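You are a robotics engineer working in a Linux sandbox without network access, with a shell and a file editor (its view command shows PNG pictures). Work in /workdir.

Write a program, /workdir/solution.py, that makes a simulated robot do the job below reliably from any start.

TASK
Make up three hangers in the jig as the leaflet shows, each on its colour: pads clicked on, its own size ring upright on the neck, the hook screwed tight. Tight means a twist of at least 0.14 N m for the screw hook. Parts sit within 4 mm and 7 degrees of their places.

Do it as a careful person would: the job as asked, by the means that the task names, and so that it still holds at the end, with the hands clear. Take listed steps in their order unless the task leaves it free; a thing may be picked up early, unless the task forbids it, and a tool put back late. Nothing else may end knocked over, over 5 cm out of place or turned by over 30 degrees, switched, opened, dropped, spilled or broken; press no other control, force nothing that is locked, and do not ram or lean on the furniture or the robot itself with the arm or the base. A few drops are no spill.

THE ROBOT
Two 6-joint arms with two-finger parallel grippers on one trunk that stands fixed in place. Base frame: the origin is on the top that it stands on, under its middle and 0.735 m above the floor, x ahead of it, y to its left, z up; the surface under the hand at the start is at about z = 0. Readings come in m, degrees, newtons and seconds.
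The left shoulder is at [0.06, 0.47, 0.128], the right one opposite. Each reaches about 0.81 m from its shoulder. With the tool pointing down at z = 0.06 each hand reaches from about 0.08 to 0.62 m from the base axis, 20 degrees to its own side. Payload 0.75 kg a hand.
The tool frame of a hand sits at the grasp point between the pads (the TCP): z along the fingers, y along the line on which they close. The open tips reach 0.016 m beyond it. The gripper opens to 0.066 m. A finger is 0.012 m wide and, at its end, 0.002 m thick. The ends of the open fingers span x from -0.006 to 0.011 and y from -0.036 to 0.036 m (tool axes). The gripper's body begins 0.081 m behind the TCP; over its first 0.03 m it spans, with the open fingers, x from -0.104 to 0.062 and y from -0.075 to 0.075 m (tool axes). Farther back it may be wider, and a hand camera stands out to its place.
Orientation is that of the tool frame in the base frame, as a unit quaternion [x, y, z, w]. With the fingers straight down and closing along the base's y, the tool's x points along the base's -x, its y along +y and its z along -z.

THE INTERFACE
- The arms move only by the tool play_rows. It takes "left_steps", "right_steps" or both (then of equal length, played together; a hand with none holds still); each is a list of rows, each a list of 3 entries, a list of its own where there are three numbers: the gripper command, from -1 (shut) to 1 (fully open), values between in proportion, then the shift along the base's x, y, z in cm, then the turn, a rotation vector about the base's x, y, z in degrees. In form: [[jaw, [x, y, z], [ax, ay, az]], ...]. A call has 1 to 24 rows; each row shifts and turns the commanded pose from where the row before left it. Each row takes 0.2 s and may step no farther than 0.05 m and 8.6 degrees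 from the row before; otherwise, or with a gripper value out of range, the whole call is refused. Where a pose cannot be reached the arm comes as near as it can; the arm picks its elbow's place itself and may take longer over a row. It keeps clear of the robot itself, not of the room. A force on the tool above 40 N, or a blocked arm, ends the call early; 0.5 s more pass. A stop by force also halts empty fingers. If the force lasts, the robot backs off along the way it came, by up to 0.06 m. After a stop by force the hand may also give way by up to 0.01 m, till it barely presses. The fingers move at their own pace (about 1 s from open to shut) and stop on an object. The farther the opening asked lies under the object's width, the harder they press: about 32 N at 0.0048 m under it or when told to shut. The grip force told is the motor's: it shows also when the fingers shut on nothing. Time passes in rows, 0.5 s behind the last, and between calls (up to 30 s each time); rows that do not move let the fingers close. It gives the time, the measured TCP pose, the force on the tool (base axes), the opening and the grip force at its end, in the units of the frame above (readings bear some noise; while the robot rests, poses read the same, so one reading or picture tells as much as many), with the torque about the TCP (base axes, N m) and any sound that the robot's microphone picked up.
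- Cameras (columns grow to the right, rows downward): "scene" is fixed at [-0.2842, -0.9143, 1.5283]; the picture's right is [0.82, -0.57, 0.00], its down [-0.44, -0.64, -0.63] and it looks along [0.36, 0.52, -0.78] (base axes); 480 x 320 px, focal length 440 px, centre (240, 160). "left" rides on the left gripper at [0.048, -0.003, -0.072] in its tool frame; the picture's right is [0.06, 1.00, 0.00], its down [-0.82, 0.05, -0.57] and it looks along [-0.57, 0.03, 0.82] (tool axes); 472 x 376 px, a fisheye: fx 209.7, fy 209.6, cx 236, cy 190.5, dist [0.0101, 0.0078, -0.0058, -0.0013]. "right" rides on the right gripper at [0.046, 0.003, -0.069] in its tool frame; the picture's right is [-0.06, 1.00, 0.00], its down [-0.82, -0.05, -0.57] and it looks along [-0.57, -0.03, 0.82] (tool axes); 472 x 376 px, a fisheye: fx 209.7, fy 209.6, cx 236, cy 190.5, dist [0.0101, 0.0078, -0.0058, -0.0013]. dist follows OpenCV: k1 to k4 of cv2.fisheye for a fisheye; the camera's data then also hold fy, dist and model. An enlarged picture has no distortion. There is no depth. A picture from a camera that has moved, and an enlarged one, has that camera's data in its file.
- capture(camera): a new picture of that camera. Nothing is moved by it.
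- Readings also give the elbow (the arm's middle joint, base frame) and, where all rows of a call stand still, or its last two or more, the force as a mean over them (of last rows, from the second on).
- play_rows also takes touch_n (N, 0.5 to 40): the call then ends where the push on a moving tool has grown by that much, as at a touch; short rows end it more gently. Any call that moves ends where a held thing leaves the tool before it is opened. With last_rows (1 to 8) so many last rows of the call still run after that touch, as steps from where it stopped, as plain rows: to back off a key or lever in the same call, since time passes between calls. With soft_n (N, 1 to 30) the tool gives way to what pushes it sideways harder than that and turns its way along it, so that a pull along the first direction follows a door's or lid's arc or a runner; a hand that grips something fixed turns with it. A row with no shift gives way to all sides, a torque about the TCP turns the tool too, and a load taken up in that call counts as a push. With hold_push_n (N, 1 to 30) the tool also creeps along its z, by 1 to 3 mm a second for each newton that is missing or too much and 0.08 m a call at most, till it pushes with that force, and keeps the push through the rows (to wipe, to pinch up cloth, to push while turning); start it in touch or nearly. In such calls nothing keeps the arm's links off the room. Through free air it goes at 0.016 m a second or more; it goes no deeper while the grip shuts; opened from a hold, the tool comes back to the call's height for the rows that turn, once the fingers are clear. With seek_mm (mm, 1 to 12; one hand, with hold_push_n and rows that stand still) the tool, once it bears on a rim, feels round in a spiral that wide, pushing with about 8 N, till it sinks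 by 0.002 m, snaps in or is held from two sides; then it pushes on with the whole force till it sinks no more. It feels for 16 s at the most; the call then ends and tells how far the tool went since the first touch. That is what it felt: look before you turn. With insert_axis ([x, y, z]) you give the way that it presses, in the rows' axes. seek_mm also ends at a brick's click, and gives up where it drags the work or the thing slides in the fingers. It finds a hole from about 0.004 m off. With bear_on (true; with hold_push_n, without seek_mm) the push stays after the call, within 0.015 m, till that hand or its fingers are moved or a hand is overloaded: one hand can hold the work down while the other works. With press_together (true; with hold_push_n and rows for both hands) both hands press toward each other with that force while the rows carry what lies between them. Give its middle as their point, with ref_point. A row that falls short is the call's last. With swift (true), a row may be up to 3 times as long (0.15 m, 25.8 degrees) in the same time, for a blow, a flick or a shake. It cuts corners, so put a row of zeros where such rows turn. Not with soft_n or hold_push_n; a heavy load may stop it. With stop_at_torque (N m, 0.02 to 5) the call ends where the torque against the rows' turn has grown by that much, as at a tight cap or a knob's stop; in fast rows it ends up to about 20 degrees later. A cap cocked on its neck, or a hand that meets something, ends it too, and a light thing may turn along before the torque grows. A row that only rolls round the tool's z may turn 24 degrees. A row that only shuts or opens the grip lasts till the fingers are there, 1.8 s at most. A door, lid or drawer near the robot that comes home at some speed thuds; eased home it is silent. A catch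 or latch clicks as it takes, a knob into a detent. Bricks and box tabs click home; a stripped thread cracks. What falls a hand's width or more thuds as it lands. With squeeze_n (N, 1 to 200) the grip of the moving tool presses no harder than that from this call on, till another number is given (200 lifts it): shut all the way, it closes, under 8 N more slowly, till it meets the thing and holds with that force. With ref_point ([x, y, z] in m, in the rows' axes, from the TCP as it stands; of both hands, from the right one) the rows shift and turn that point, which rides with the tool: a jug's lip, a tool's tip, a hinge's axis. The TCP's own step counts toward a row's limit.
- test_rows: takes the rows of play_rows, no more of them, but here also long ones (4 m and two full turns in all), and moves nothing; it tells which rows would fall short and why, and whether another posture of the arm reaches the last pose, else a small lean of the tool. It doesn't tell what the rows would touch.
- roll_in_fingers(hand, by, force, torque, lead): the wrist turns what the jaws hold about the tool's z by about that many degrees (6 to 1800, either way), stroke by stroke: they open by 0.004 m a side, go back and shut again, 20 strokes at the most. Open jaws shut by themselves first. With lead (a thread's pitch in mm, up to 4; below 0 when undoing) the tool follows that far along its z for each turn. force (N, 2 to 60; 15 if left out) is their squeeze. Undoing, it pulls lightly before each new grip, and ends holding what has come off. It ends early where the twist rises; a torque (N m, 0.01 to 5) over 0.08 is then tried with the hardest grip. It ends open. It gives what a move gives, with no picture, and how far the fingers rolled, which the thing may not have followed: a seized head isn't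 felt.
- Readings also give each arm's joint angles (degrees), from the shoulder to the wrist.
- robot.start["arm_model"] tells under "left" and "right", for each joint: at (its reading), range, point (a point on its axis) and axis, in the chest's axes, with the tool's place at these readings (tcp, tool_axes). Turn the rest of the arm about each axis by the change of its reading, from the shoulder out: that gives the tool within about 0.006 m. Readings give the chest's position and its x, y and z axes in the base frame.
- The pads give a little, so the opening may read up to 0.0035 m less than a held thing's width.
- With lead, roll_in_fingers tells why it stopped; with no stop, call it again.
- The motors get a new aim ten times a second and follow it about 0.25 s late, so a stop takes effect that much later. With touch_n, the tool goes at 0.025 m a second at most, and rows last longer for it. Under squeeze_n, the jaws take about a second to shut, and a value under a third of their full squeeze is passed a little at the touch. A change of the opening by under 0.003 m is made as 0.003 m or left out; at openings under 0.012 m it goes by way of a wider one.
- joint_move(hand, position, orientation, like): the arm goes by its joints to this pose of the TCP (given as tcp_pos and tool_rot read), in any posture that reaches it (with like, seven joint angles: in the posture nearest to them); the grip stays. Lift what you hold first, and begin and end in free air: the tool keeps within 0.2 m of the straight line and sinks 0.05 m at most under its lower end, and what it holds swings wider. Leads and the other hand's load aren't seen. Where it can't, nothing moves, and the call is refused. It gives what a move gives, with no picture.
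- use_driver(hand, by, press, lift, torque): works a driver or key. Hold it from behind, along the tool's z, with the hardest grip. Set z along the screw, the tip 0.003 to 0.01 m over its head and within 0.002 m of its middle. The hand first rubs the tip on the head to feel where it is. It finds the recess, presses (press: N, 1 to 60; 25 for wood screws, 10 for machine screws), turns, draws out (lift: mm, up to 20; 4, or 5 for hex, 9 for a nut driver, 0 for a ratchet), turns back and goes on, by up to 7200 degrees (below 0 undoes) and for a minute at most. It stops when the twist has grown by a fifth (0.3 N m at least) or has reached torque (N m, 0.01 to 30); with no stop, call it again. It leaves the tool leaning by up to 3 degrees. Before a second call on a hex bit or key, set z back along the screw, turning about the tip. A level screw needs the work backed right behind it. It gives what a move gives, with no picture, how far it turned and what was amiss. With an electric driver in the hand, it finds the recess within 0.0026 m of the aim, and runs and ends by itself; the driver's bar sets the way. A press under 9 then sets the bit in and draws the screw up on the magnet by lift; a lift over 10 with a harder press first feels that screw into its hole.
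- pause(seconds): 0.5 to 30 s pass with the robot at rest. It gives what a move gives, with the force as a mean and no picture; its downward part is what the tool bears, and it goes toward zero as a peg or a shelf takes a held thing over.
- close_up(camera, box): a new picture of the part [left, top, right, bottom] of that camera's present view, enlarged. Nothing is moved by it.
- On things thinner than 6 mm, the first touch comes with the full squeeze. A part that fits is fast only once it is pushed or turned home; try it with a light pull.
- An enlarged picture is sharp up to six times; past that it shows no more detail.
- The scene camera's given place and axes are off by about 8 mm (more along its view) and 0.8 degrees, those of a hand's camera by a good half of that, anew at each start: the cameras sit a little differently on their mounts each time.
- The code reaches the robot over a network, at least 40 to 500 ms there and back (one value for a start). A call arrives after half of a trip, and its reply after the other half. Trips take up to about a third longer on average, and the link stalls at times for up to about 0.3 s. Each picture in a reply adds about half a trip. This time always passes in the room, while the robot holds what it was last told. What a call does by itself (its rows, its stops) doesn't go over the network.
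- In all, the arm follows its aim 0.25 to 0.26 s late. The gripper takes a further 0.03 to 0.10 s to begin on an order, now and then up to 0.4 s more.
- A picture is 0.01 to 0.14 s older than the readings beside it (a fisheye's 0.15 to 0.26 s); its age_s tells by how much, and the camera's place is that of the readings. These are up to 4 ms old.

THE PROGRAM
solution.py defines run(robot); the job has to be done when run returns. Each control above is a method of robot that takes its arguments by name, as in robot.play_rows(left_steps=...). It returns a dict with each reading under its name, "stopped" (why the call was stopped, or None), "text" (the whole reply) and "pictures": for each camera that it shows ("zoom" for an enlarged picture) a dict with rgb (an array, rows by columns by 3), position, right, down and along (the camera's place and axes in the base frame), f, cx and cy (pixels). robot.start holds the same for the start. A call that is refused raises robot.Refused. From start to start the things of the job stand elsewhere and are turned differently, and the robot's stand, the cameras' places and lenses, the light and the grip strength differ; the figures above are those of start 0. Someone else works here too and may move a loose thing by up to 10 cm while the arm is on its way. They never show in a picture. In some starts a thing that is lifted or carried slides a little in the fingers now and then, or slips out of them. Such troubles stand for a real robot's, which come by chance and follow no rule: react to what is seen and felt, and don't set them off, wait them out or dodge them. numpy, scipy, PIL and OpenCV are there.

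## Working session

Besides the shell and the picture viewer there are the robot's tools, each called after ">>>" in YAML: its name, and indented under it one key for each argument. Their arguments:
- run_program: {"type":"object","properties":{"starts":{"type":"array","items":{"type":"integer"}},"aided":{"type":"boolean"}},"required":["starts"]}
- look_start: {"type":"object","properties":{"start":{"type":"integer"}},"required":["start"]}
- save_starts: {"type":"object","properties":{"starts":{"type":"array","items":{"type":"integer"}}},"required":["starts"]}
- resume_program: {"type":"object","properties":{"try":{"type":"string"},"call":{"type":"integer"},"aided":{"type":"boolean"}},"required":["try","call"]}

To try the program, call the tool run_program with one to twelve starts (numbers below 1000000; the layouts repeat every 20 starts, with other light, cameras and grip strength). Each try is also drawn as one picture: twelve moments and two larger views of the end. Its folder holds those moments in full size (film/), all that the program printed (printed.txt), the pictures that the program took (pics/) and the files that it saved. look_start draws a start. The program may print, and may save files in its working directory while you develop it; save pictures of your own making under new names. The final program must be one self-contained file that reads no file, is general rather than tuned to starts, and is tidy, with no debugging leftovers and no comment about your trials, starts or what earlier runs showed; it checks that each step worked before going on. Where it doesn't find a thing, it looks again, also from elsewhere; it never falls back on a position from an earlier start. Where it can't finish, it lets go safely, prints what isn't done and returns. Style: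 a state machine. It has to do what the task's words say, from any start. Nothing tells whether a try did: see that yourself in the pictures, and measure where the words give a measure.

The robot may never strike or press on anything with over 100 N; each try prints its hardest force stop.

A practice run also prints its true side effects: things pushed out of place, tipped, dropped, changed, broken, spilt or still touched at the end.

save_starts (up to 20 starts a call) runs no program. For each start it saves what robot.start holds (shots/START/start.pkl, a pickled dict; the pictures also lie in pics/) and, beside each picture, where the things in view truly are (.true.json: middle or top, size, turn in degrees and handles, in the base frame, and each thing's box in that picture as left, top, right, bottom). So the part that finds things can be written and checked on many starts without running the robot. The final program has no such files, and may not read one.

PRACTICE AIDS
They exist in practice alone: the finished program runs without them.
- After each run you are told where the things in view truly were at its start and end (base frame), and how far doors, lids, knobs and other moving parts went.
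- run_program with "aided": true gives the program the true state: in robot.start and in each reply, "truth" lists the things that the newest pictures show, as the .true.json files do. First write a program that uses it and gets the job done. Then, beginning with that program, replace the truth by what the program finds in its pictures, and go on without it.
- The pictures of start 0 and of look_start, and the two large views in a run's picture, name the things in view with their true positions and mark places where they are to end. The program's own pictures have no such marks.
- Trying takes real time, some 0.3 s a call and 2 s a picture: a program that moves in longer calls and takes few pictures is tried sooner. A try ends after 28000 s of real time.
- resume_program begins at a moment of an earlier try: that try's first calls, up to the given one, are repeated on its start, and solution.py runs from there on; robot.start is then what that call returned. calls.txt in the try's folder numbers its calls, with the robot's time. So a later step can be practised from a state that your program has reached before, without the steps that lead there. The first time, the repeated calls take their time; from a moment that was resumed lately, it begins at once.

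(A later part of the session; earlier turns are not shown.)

```bash
cd /workdir; sed -n 1,380p src/k_job.py
```

```text
from j_plan import *  # DEV


# ---------------------------------------------------------------------------------------------
# The job
# ---------------------------------------------------------------------------------------------

NAMES = {YELLOW: "yellow", RED: "red", BLUE: "blue"}
THREAD_DEPTH, THREAD_PITCH = 6 * MM, 1 * MM
TWIST = 0.32
PATIENCE = 14
SURVEY_SPOTS = [(0, 330), (0, 200), (-110, -60), (110, -60), (110, -220), (-110, -220), (-110, -380), (110, -380),
                (-170, 90), (120, 90), (-130, 440), (110, 440), (-230, -150), (-200, 260)]

# Heights over a seat, in mm: where the way in starts, where it aims, and under which the part has entered.
ENTRIES = {"hanger": (18, -2.5, 5), "pad": (15, 0.5, 5), "ring": (24, 8.5, 12.5), "hook": (26, 3.5, 9.6)}

# How a hanger can stand in the jig: upright, fallen against a rail, or with one end up on its stop.
# Each stance is a pose on the seat, the doubt of that pose, and how much better it has to fit than upright does.
SNUG, SLACK = np.array([(0.8, 0.5, 0.1, 0.3, 0.05, 0.2), (4, 2.5, 0.7, 2.5, 0.3, 1.2)]) * (MM, MM, MM, 1, 1, 1)
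SEATED = [(np.eye(4), SNUG, 0), *((spin(X * lean), SNUG, 0.08) for lean in (-7.5, 7.5))]
END_UP = [(pose(np.array([7 * end, 0, 6]) * MM, turn(Y * -2.45 * end)), SLACK, 0.1) for end in (-1, 1)]
OUT_OF_SIGHT = pose(-Z)


class Seat:
    """Where one part belongs. holder is the seat of the hanger that carries it.

    fast tells that the part is clicked on or screwed tight; doubted, that a hanger needs a good look.
    """

    def __init__(self, name, kind, colour, offset, holder=None):
        self.name, self.kind, self.colour, self.offset = name, kind, colour, offset
        self.holder = holder or self
        self.part = None
        self.fast = self.done = self.doubted = False
        self.setbacks = self.presses = 0

    @property
    def home(self):
        """Where the seat is meant to be."""
        return self.offset if self.holder is self else self.holder.offset @ self.offset

    @property
    def place(self):
        """Where the seat is, as its hanger stands."""
        return self.offset if self.holder is self else self.holder.part.place @ self.offset

    def misfit(self, place):
        """How far, and by how many degrees, a part at that pose is off the seat."""
        if self.kind in (RING_KIND, HOOK_KIND):
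            return norm((place - self.place)[:3, 3]), angle(place[:3, 2], self.place[:3, 2])
        return min((gap(self.place @ twin, place) for twin in self.kind.twins), key=lambda off: off[1])

    def takes(self, place, distance, degrees):
        return np.less(self.misfit(place), (distance, degrees)).all()

    def yaw(self, place):
        return heading((inv(self.place) @ place)[:3, 0])

    def height(self, place):
        return (inv(self.place) @ place)[2, 3]

    def at(self, height, yaw):
        """A pose on the seat's axis."""
        return self.place @ pose(Z * height, turn(Z * yaw))

    def nearest(self, place):
        """The right pose on the seat that is turned the least from this one."""
        return min(self.place @ self.kind.twins, key=lambda twin: gap(twin, place)[1])

    def perches(self, place):
        """The ways in which a part that was left about there may have come to sit."""
        if self.kind is HOOK_KIND:
            cocked = [about(put(place, -Z * STUB * MM), turn(turn(Z * way) @ X * 22)) for way in range(0, 360, 60)]
            return ([place @ spin(Z * yaw) for yaw in range(0, 360, 20)]
                    + [tilt @ place @ twin for tilt in cocked for twin in self.kind.twins])
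        return [place] + [lifted(place, 5 * MM) @ about(self.kind.middle, turn(way * 16)) for way in (X, -X, Y, -Y)]


def make_seats():
    seats = []
    for colour, k in PATCHES.items():
        name = f"{NAMES[colour]} hanger"
        hanger = Seat(name, HANGER_KIND, colour, pose(np.array([k * PITCH, 0, PLATE_TOP]) * MM, turn(Z * 90)))
        seats += [hanger, Seat(f"ring of the {name}", RING_KIND, colour, pose(Z * COLLAR_TOP * MM), hanger),
                  Seat(f"hook of the {name}", HOOK_KIND, ANY, pose(Z * NECK_TOP * MM), hanger)]
        seats += [Seat(f"{'left' if end > 0 else 'right'} pad of the {name}", PAD_KIND, ANY,
                       pose(np.array([end * PEG_AT, 0, ARM_TOP - CHANNEL_TOP]) * MM), hanger) for end in (-1, 1)]
    return seats


class Job:
    """The state machine. Each state is a method that returns the next one, or raises Trouble."""

    def __init__(self, robot):
        self.link = Link(robot)
        self.arms = [Arm(self.link, side) for side in SHOULDERS]
        self.seats = make_seats()
        self.holders = [seat for seat in self.seats if seat.holder is seat]
        self.scene = self.arm = self.seat = self.move = self.held = self.lost_at = self.paused = None
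        self.troubles = self.surveys = 0
        self.inspected = False

    def run(self, state):
        while state:
            try:
                state = state()
            except Trouble as trouble:
                print(f"{state.__name__}: {trouble}")
                self.troubles += 1
                if self.arm:
                    self.arm.note_mishap()
                if self.seat:
                    self.seat.setbacks += 1
                    self.seat.holder.doubted = True
                state = None if state == self.finish else self.recover if self.troubles < 40 else self.finish
        undone = [seat.name for seat in self.seats if not seat.done]
        print("Not done: " + ", ".join(undone) if undone else "All three hangers are made up.")

    # Things that several states do

    def room(self, *without):
        """What is in the way, with an allowance for parts that are yet to be found."""
        room = self.scene.room(*without)
        if any(kind is HANGER_KIND for kind, _ in self.scene.missing()):
            room.heights = np.maximum(room.heights, 0.11)
        return room

    def use(self, arm):
        """Parks the arm that is at work, if it is the other one."""
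        if self.arm not in (arm, None):
            self.arm.travel(self.room(), park(self.arm))
        self.arm = arm

    def watch(self, spot, distance, slant=0, side=None):
        """Brings the handier camera to bear on a spot. Tells whether either could be."""
        room = self.room()
        options = [(*arm.viewpoint(room, spot, distance, slant, side), arm) for arm in self.arms]
        cost, joints, arm = min(options, key=lambda option: option[0] + (option[2] is not self.arm))
        if np.isfinite(cost):
            self.use(arm)
            arm.travel(room, joints)
            arm.grip(WIDE)
        return np.isfinite(cost)

    def overview(self):
        return self.arm.overview(self.scene.items())

    def close_view(self, part):
        return self.arm.look(None if part.kind is HANGER_KIND else put(part.place, part.kind.hull))

    def forget(self, part):
        self.scene.parts.remove(part)
        self.lost_at = part.centre
        for seat in self.seats:
            if seat.part is part:
                seat.part, seat.done = None, False
                self.stow_riders(seat)

    def loose(self):
        return [part for part in self.scene.parts if not any(seat.part is part for seat in self.seats)]

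    def riders(self, holder):
        """The seats on a hanger that have their parts."""
        return [seat for seat in self.seats if seat.holder is holder is not seat and seat.part]

    def stow_riders(self, holder):
        """What sits on a hanger leaves the jig with it, and is checked anew when that is back."""
        for seat in self.riders(holder):
            seat.part.place, seat.done = OUT_OF_SIGHT, False

    def place_hanger(self, holder, place):
        motion = place @ inv(holder.part.place)
        for seat in [holder, *self.riders(holder)]:
            seat.part.place = tidy(motion @ seat.part.place)

    def follow_hanger(self, holder, views, stances=SEATED):
        """Fits a hanger in the jig, with the pads that are fast on it. Returns how much of it was seen."""
        hanger, best = holder.part, None
        pads = [seat for seat in self.riders(holder) if seat.kind is PAD_KIND and seat.fast]
        shapes = [(hanger.shape, np.eye(4)), *((PAD, seat.offset) for seat in pads)]
        others = self.scene.items(hanger, *(seat.part for seat in pads))
        for way, spread, handicap in stances:
            fit = Fit(views, shapes, holder.nearest(hanger.place) @ way, spread, (14, 7, 4, 3), others)
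            fit.rank = fit.share - handicap
            if best is None or fit.rank > best.rank:
                best = fit
            if best.rank > 0.88:
                break
        if best.count < 30:
            return 0.0
        holder.doubted |= best.share < 0.62
        if best.share > 0.5:
            self.place_hanger(holder, best.pivot)
        return best.share

    def is_holding(self):
        return self.arm.width > 1 * MM and abs(self.arm.width - self.move.width) < 4.5 * MM

    def feel_grip(self):
        if not self.is_holding():
            raise Trouble(f"the {self.move.part.kind.name} is not in the fingers")

    def look_in_hand(self):
        """Notes how the part sits in the fingers, between which it may have slid. Returns the fit."""
        part = self.move.part
        self.feel_grip()
        part.place = expected = self.arm.tool @ self.held
        view = self.close_view(part)
        axes = view.tool[:3, :3]
        fit = self.scene.match(view, part, [expected], np.array([2, 0.7, 2]) * MM, (3, 5, 3), 3 * MM, axes=axes)
        if fit.score < part.kind.least_share + 0.2:
            slid = [about(put(view.tool, TIP), turn(axes[:, 1] * tilt)) @ expected for tilt in range(-30, 31, 10)]
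            wider = self.scene.match(view, part, slid, np.array([5, 1, 5]) * MM, (5, 8, 5), 7 * MM, axes=axes)
            doubt = 0.05 + gap(wider.place, expected)[1] / 300 + 0.1 * (part.kind is HOOK_KIND)
            fit = wider if wider.good and wider.score - doubt > fit.score else fit
        part.place = fit.place if fit.good else expected
        self.held = inv(view.tool) @ part.place
        return fit

    def tool_for(self, goal):
        """The tool pose that brings the part to a goal, as it now sits in the fingers."""
        tool = goal @ inv(self.held)
        if not self.arm.limbs_clear(self.scene.ground, self.arm.kinematics.joints(backed(tool, APPROACH)), 0.03):
            raise Trouble(f"the {self.move.part.kind.name} has tipped too far in the fingers")
        return tool

    def let_go(self):
        arm = self.arm
        arm.grip(min(arm.width + 0.012, WIDE))
        self.held = None
        arm.slide(backed(arm.tool, APPROACH))

    # States: getting to know the place

    def calibrate(self):
        for arm in self.arms:
            calibrate_camera(arm)
        for arm in self.arms:
            calibrate_joints(arm)
            arm.follow([park(arm)])
        self.scene = Scene(self.arms)
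        return self.survey

    def survey(self):
        """Looks over the table, again and again from other places, till no part is missing.

        The last round also takes in the strip where the leaflet may stand, whose drawings look much like parts.
        """
        spots = [np.array([x, y, BOARD_TOP]) * MM for x, y in SURVEY_SPOTS]
        if self.lost_at is not None:
            self.search_seats()
            spots = sorted([self.lost_at * (X + Y) + Z * BOARD_TOP * MM, *spots],
                           key=lambda spot: norm(spot - self.lost_at))
        self.surveys += 1
        for distance, slant, offset, backdrop in ((0.28, 0, 0, SURROUNDINGS), (0.24, 24, 0.08, SURROUNDINGS),
                                                  (0.3, 30, -0.08, SURE_SURROUNDINGS)):
            self.scene.backdrop = backdrop
            for spot in spots:
                if not self.scene.missing():
                    return self.choose
                spot = spot + turn(Z * 55 * self.surveys) @ X * offset
                on_jig = self.lost_at is not None and abs(spot[1]) < 0.25
                if self.watch(spot, distance, slant):
                    self.scene.search(self.arm, spot, (14 * MM, 42 * MM) if on_jig else (14 * MM,))
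        return self.choose

    def search_seats(self):
        """A part that was lost near its seat may have come to rest on it."""
        for seat in self.seats:
            if (seat.holder is not seat and seat.holder.part and not seat.part
                    and self.scene.lacks(seat.kind, seat.colour) and norm(seat.place[:3, 3] - self.lost_at) < 0.07
                    and self.watch(put(seat.place, seat.kind.middle), 0.22, 36)):
                self.follow_hanger(seat.holder, [self.overview()])
                places = [place for height in (3, 15) for place in seat.perches(lifted(seat.place, height * MM))]
                part = self.scene.examine(self.arm, seat.kind, seat.colour, places)
                if part and part.top_known and seat.takes(part.place, 9 * MM, 10):
                    seat.part, seat.fast = part, seat.kind is RING_KIND

    def make_room(self):
        """Moves aside the small parts that would be hard to get at once the jig is full."""
        full = Room([(seat.kind.shapes[seat.colour], seat.home) for seat in self.seats], self.scene.ground)
        for part in self.loose():
            if part.chances_to_shift and (ease(self.arms, full, part)
                                          > ease(self.arms, self.scene.room(part), part) + 2 * REGRIP):
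                part.chances_to_shift -= 1
                self.move = plan_move(self.arms, self.scene, [part])
                if self.move:
                    return self.approach
            part.chances_to_shift = 0
        return self.choose

    def read_ring(self):
        """Reads the lettering of a ring, which tells its top from its bottom."""
        ring = self.move.part
        standing = abs(ring.place[2, 2]) > 0.6
        for side in (None, 0, 120, 240, 60, 180, 300):
            if self.watch(ring.centre, 0.18, 48 if standing else 0 if side is None else 24, side):
                self.overview()
                view = self.close_view(ring)
                if not self.scene.confirm(view, ring):
                    self.forget(ring)
                    return self.survey
                self.scene.read_top(view, ring)
                if ring.top_known:
                    return self.choose
        ring.top_known = True
        return self.choose

    def choose(self):
        """Takes the next step of the leaflet: hangers, then pads, then rings, then hooks."""
        if any(part.chances_to_shift for part in self.loose()):
            return self.make_room
        if self.paused:
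            return self.resume
        for holder in self.holders:
            if holder.part and holder.doubted and holder.setbacks < PATIENCE:
                self.seat = holder
                return self.review
        seats = [seat for seat in self.seats
                 if not seat.done and seat.setbacks < PATIENCE and (seat.holder is seat or seat.holder.part)]
        if not seats:
            return self.inspect
        self.seat = seat = min(seats, key=lambda seat: (KINDS.index(seat.kind), -round(seat.place[1, 3], 1),
                                                        -seat.place[0, 3]))
        if seat.part:
            return self.check
        parts = [part for part in self.loose() if part.kind is seat.kind and part.colour == seat.colour]
        if not parts:
            seat.setbacks += 4
            return self.survey
        parts = [part for part in parts if seat.misfit(part.place)[0] < 0.02] or parts
        goals = seat.place[None]
        if seat.kind is HOOK_KIND:
            yaws = range(0, 180, 180 if seat.setbacks < PATIENCE / 2 else 15)
            goals = np.array([seat.at(THREAD_DEPTH, yaw) for yaw in yaws])
        self.move = plan_move(self.arms, self.scene, parts, goals) or self.clearing(parts)
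        seat.setbacks += 0.5
        return self.approach if self.move.part.top_known else self.read_ring

    def clearing(self, parts):
        """A move that takes a loose part, or else a hanger, away from those that cannot be got at."""
        for other in self.loose():
            if other not in parts and min(norm(other.centre - part.centre) for part in parts) < 0.09:
                move = plan_move(self.arms, self.scene, [other])
                if move:
                    return move
        lifts = [(plan_lift(self.arms, self.scene, holder.part, [seat.part for seat in self.riders(holder)], part),
                  holder) for holder in self.holders if holder.part for part in parts]
        if not any(np.isfinite(move.cost) for move, _ in lifts):
            self.forget(parts[0])
            raise Trouble(f"there is no way to fetch the {self.seat.name}")
        self.seat.setbacks += 1
        move, self.seat = min(lifts, key=lambda lift: lift[0].cost)
        self.seat.part, self.seat.done = None, False
        return move

    # States: fetching a part

    def approach(self):
        move, part, arm = self.move, self.move.part, self.move.arm
        self.use(arm)
        arm.opening = min(move.width + 0.014, WIDE)
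        arm.travel(self.room(), arm.kinematics.joints(backed(part.place @ move.grip, APPROACH + 5 * MM)))
        expected, view = part.place, self.overview()
        if not self.scene.confirm(view if part.kind is HANGER_KIND else self.close_view(part), part):
            arm.note_mishap()
            self.forget(part)
            return self.survey
        room, tool = self.scene.room(part), lifted(part.place @ move.grip, 1.5 * MM)
        if gap(expected, part.place)[0] > 8 * MM or np.isinf(strain(arm, room, tool, move.width)):
            return self.choose
        if not room.admits(tool, arm.opening, 2 * MM, 0):
            arm.grip(move.width + 7 * MM)
        return self.grasp

    def grasp(self):
        move, part, arm = self.move, self.move.part, self.arm
        move.origin, tool = part.place, part.place @ move.grip
```

```bash
cd /workdir; sed -n 380,744p src/k_job.py
```

```text
        move.origin, tool = part.place, part.place @ move.grip
        if not (arm.slide(backed(tool, 0.012)) and arm.slide(tool, 0.004)):
            raise Trouble("the fingers ran into something")
        arm.pinch()
        self.feel_grip()
        held = inv(arm.tool) @ part.place
        self.held = pose(-Y * (held @ move.grip)[1, 3]) @ held
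        if part.kind is HANGER_KIND and move.final:
            self.stow_riders(self.seat)
        arm.slide(lifted(arm.tool, APPROACH))
        if self.look_in_hand().score < part.kind.least_share - 0.2 and self.troubles < 12:
            self.lay_down()
            self.forget(part)
            raise Trouble(f"the {part.kind.name} does not hang as it was taken")
        return self.hold_aside if move.frees else self.carry

    def hold_aside(self):
        """Keeps a hanger up out of the way, and leaves the table to the other hand."""
        move, hanger, arm = self.move, self.move.part, self.arm
        room, spot = self.scene.room(hanger), arm.kinematics.tool(park(arm))[:3, 3]
        postures = arm.kinematics.joints(np.array([pose(spot, turn(Z * yaw) @ arm.tool[:3, :3])
                                                   for yaw in range(0, 360, 15)]))
        merits = leeway(postures).clip(None, 15) - np.abs(postures - arm.joints).max(1) / 20
        arm.travel(room, postures[np.argmax(merits)], put(self.held, hanger.kind.points))
        self.feel_grip()
        hanger.place = arm.tool @ self.held
        self.paused = self.arms, self.seat, move, self.held
        self.arms, self.arm, self.held = [other for other in self.arms if other is not arm], None, None
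        move.frees.chances_to_shift = 2
        return self.choose

    def resume(self):
        """Goes on with the hanger that was held aside."""
        self.use(self.paused[2].arm)
        self.arms, self.seat, self.move, self.held = self.paused
        self.paused = None
        self.feel_grip()
        return self.carry

    def carry(self):
        """Brings the part over its goal, and looks at both."""
        move, part, arm = self.move, self.move.part, self.arm
        room = self.scene.room(part)
        goals = move.goal @ part.kind.twins
        ways = part.kind.play[:None if move.final else 1, None]
        costs = with_play(strain(arm, room, lifted(goals @ ways, 3 * MM) @ inv(self.held), move.width))
        if np.isinf(costs.min()):
            raise Trouble("the grip does not suit the goal")
        move.goal = goals[np.argmin(costs)]
        arm.travel(room, arm.kinematics.joints(lifted(move.goal, 0.03) @ inv(self.held)),
                   put(self.held, part.kind.points))
        return self.insert if move.final else self.put_down

    def put_down(self):
        part, goal, arm = self.move.part, self.move.goal, self.arm
        self.look_in_hand()
        tool = self.tool_for(goal)
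        arm.slide(lifted(tool, 0.012))
        arm.slide(lifted(tool, -1 * MM), 0.004)
        self.feel_grip()
        part.place = part.kind.settled(goal, self.scene.ground) if aslant(goal) else goal
        self.let_go()
        return self.choose

    # States: fitting it

    def sight_seat(self):
        """Looks at the seat and at the part in the hand. Returns the tool pose that joins them."""
        seat, part = self.seat, self.move.part
        part.place = self.arm.tool @ self.held
        view = self.overview()
        close = self.look_in_hand().view
        if seat.holder is not seat:
            self.follow_hanger(seat.holder, [view, close])
        return self.tool_for(seat.at(0, seat.yaw(self.move.goal)))

    def insert(self):
        """Dips the part towards its seat, each time a little elsewhere, till it enters."""
        seat, part, arm = self.seat, self.move.part, self.arm
        start, aim, entered = np.multiply(ENTRIES[part.kind.name], MM)
        self.link.sounds.clear()
        blocked = 0
        for attempt in range(24):
            home, axis = self.sight_seat(), seat.place[:3, 2]
            offset = turn(Z * 137.5 * attempt) @ X * 0.55 * MM * math.sqrt(max(attempt - 1, 0))
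            hover = pose(offset + axis * start) @ home
            arm.slide(hover)
            if self.height_over_seat() > start + 4 * MM:
                blocked += 1
            else:
                arm.slide(pose(offset + axis * aim - arm.drift(hover)) @ home, 0.004)
                if self.link.heard("snap") or self.has_sunk_to(entered):
                    break
            arm.slide(pose(axis * (start + 8 * MM)) @ home)
            arm.anchor()
            if blocked > 2 + attempt / 2:
                raise Trouble(f"something is in the way of the {seat.name}")
        else:
            raise Trouble(f"the {part.kind.name} does not enter")
        if part.kind is RING_KIND:
            arm.slide(pose(axis * 1.5 * MM) @ home, 0.004)
        elif part.kind is PAD_KIND:
            arm.shift(-axis * 5 * MM)
            arm.play([arm.neutral])
        return self.start_thread if part.kind is HOOK_KIND else self.leave

    def height_over_seat(self):
        self.feel_grip()
        return self.seat.height(self.arm.tool @ self.held)

    def has_sunk_to(self, height):
        """Whether the hand is low enough, and the part has not just slid or tipped between the fingers."""
        if self.height_over_seat() > height:
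            return False
        self.look_in_hand()
        part = self.move.part
        return self.height_over_seat() < height and self.seat.takes(part.place, 2 * height, part.kind.slack + 4)

    def start_thread(self):
        """Turns a hook a little way in under pressure: at the very start of its thread a touch can free it again.

        A hook gets tight facing as it did when its thread caught. So one that is not down on the thread, as when
        the fingers rest on the ring, is not turned but left to drop there in line with the hanger.
        """
        part, arm = self.move.part, self.arm
        fingers = put(lifted(inv(self.held), THREAD_DEPTH), finger_pair(arm.width)) / MM + Z * NECK_TOP
        if (fingers[np.hypot(*fingers.T[:2]) < RING_RADIUS + 1, 2] < COLLAR_TOP + RING_TOP + 0.5).any():
            return self.leave
        arm.shift(-Z * 3 * MM)
        if self.height_over_seat() > THREAD_DEPTH + MM:
            return self.leave
        room = self.scene.room(part)
        for degrees in (FIRST_TURN, 0.7 * FIRST_TURN):
            motion = about(put(arm.tool, self.held[:3, 3]), turn(Z * -degrees))
            if np.isfinite(strain(arm, room, lifted(motion @ arm.tool, 3 * MM), self.move.width)):
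                arm.swivel(motion)
                part.place = arm.tool @ self.held
                break
        return self.leave

    def leave(self):
        """Lets go of the part on its seat."""
        seat, part = self.seat, self.move.part
        part.place = seat.at(THREAD_DEPTH * (part.kind is HOOK_KIND), seat.yaw(part.place))
        seat.part, seat.fast = part, part.kind in (HANGER_KIND, RING_KIND) or self.link.heard("snap")
        for rider in self.riders(seat):
            rider.part.place = rider.place
        self.let_go()
        return self.check

    def sight_part(self):
        """Finds the part on its seat, from where the arm is or else from other places.

        One view tells distance poorly, so a fast part that seems to be off is looked at from other sides too.
        """
        seat, part = self.seat, self.seat.part
        expected, found = inv(seat.place) @ part.place, False
        for side in (None, 180, 120, 240, 0):
            if side is not None and not self.watch(part.centre, 0.22, 48 if part.kind is HOOK_KIND else 24, side):
                continue
            seen = self.follow_hanger(seat.holder, [self.overview()])
            if part.kind is HANGER_KIND:
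                seat.doubted |= seen < 0.7
                return True
            if self.scene.match(self.close_view(part), part, seat.perches(seat.place @ expected), 2 * MM, (2, 2, 8),
                                5 * MM, favour=0.08 * (part.kind is HOOK_KIND)).good:
                found = True
                if not seat.fast or seat.takes(part.place, 3.5 * MM, part.kind.slack):
                    break
        return found

    def check(self):
        """Sees how the part sits, and what is left to do about it."""
        seat, part = self.seat, self.seat.part
        seen = self.sight_part() and seat.misfit(part.place)[0] < (16 if part.kind is HOOK_KIND else 10) * MM
        if not (seen or seat.fast and part.kind in (PAD_KIND, HOOK_KIND)):
            self.forget(part)
            raise Trouble(f"the {seat.name} is not where it was put")
        if not seat.holder.takes(seat.holder.part.place, 3.5 * MM, 3.5) and seat.setbacks < PATIENCE - 3:
            seat.setbacks += 0.5
            seat.holder.doubted = True
            return self.choose
        if not seat.fast and part.kind is HOOK_KIND and seat.takes(part.place, 10 * MM, 10):
            return self.screw
        if not seat.takes(part.place, 3.5 * MM + MM * (not seat.fast), part.kind.slack):
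            distance, degrees = seat.misfit(part.place)
            if part.kind is RING_KIND or not seat.fast:
                seat.part = None
            raise Trouble(f"the {seat.name} is off by {distance / MM:.1f} mm and {degrees:.0f} degrees")
        if not seat.fast:
            return self.press
        seat.done = True
        return self.choose

    def press(self):
        """Presses a pad home with the shut fingertips."""
        seat, pad = self.seat, self.seat.part
        room = self.room()
        top = put(seat.place, Z * (PAD_TOP + 5) * MM)
        tools = np.array([pose(top, pointing(yaw, lean)) @ pose(-TIP)
                          for yaw in range(0, 360, 15) for lean in (0, 8, 16, 24)])
        tools = lifted(tools, 4 * MM)
        costs = np.array([strain(arm, room, tools, 0) + (arm is not self.arm) for arm in self.arms])
        costs += np.array([np.abs(arm.kinematics.joints(tools) - arm.joints).max(1) / 300 for arm in self.arms])
        if np.isinf(costs.min()):
            raise Trouble("the pad is out of reach")
        arm, tool = np.unravel_index(np.argmin(costs), costs.shape)
        arm, tool = self.arms[arm], tools[tool]
        self.use(arm)
        arm.travel(room, arm.kinematics.joints(lifted(tool, 0.025)))
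        arm.grip(0.003)
        arm.slide(tool, 0.006)
        self.link.sounds.clear()
        idle = arm.reading("ft_force")[2]
        for _ in range(20):
            if not arm.shift(-Z * 6 * MM) or self.link.heard("snap"):
                break
            push, astray = arm.reading("ft_force")[2] - idle, put(arm.tool, TIP) - top
            if push > 36 or push > 15 and (astray[2] > 3 * MM or norm(astray[:2]) > 9 * MM):
                break
        seat.fast = self.link.heard("snap")
        arm.slide(lifted(tool, 0.035))
        arm.grip(0.045)
        if not seat.fast:
            seat.presses += 1
            if seat.presses % 2 == 0:
                seat.part = None
            raise Trouble("the pad did not click")
        pad.place = seat.nearest(pad.place)
        return self.check

    def screw(self):
        """Turns a hook by its loop, half a turn at a time, till the twist has risen."""
        seat, hook = self.seat, self.seat.part
        room = self.scene.room(hook)
        arm = min(self.arms, key=lambda arm: crown(arm, room, hook)[0] + 8 * (arm is not self.arm))
        self.use(arm)
        arm.opening = 0.025
        yaw, height = seat.yaw(hook.place), seat.height(hook.place)
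        for stroke in range(17):
            hook.place = seat.at(max(height, 0), yaw)
            if seat.fast:
                seat.holder.doubted = True
                return self.choose
            tool = crown(arm, room, hook)[1]
            if tool is None:
                raise Trouble("the hook is out of reach")
            if stroke == 0:
                arm.travel(self.room(), arm.kinematics.joints(lifted(tool, 0.03)))
                self.follow_hanger(seat.holder, [self.overview()])
            arm.follow([arm.kinematics.joints(lifted(tool, 0.025))])
            arm.slide(tool, 0.006)
            arm.grip(0.005)
            before = arm.joints[5]
            seat.fast = arm.twist(min(188, JOINT_HIGH[5] - before), TWIST, 8 * MM)
            turned = arm.joints[5] - before - 8
            across = heading(inv(seat.place)[:3, :3] @ arm.tool[:3, 1]) + 90 + 5
            turned -= wrap(across - (yaw - turned), 180)
            yaw, height = yaw - turned, height - THREAD_PITCH * turned / 360
            arm.grip(0.025)
            arm.slide(lifted(arm.tool, 0.025))
            arm.anchor()
        raise Trouble("the hook does not get tight")

    def review(self):
        """Takes a good look at how a hanger stands, from more places the less the first shows."""
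        holder, views, seen = self.seat, [], 0
        for slant, side in ((44, 180), (0, None), (36, 120), (36, 240)):
            if seen < 0.78 - 0.04 * len(views) and self.watch(put(holder.place, Z * 0.06), 0.24, slant, side):
                views.append(self.overview())
                seen = self.follow_hanger(holder, views, SEATED + END_UP)
        if seen <= 0.5:
            self.forget(holder.part)
            raise Trouble(f"the {holder.name} is not in the jig")
        holder.done = holder.takes(holder.part.place, 3.5 * MM, 3.5)
        holder.doubted, holder.setbacks = not holder.done, 0 if holder.done else holder.setbacks + 1
        return self.straighten if 0 < holder.setbacks < PATIENCE else self.choose

    def straighten(self):
        """Takes a hanger that is askew in the jig by its arch, brings it over its slot and sets it down."""
        holder, hanger = self.seat, self.seat.part
        upright = holder.nearest(hanger.place)
        costs = grip_costs(self.arms, self.scene.room(hanger), HANGER_KIND, np.array([upright, hanger.place])).sum(0)
        costs += HANGER_KIND.costs + [[arm is not self.arm] for arm in self.arms]
        if np.isinf(costs.min()):
            raise Trouble("the hanger cannot be got at")
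        arm, grip = np.unravel_index(np.argmin(costs), costs.shape)
        arm, grip = self.arms[arm], HANGER_KIND.grips[grip]
        self.use(arm)
        arm.opening = 0.026
        arm.travel(self.room(), arm.kinematics.joints(backed(hanger.place @ grip, APPROACH)))
        self.overview()
        arm.slide(hanger.place @ grip, 0.006)
        arm.pinch()
        askew = inv(upright) @ hanger.place
        arm.slide(upright @ pose(Z * (askew[2, 3] + MM), turn(Y * turn_of(askew)[1])) @ grip, 0.002)
        arm.slide(lifted(upright @ grip, -2 * MM), 0.002)
        self.place_hanger(holder, upright)
        self.let_go()
        return self.review

    # States: mishaps, and the end

    def recover(self):
        """Frees the hand. What it holds is set down; what it has lost is looked for."""
        if self.scene is None:
            return self.calibrate if self.troubles < 3 else self.finish
        arm = self.arm
        if arm is None:
            return self.choose
        if self.held is not None and self.is_holding():
            return self.unload
        if self.held is not None:
            self.move.part.place = arm.tool @ self.held
            self.forget(self.move.part)
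            self.held = None
        arm.grip(min(max(arm.opening, arm.width + 0.012), WIDE))
        arm.withdraw(self.room())
        return self.survey if self.scene.missing() and self.lost_at is not None else self.choose

    def unload(self):
        """Finds the part in the hand a place to rest; failing that, lowers it where it is."""
        move, part, arm = self.move, self.move.part, self.arm
        room = self.scene.room(part)
        arm.withdraw(room)
        rests = np.array([*rest_places(room, self.scene.ground, part.kind, len(REST_SPOTS)), move.origin])
        costs = strain(arm, room, lifted(rests[:, None] @ part.kind.twins, 3 * MM) @ inv(self.held), move.width)
        costs[-1] += 2 * REGRIP
        if np.isfinite(costs).any() and move.unloadings < 2:
            move.unloadings += 1
            move.goal, move.final = rests[np.argmin(costs.min(1))], False
            return self.carry
        self.lay_down()
        self.forget(part)
        return self.survey

    def lay_down(self):
        arm, part = self.arm, self.move.part
        drop = self.scene.room(part).headroom(arm.tool, put(self.held, part.kind.points), 0)
        arm.follow(arm.line(arm.tool, lifted(arm.tool, -float(drop))), touch_n=12)
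        part.place = arm.tool @ self.held
        self.let_go()

    def inspect(self):
        """Looks once more at every hanger, as work on one can disturb another."""
        if self.inspected:
            return self.finish
        self.inspected = True
        for holder in self.holders:
            holder.doubted = True
        return self.choose

    def finish(self):
        if self.paused:
            self.resume()
        if self.held is not None:
            self.lay_down()
        if self.arm:
            self.arm.withdraw(self.room())
            self.use(None)


def run(robot):
    job = Job(robot)
    job.run(job.calibrate)
```

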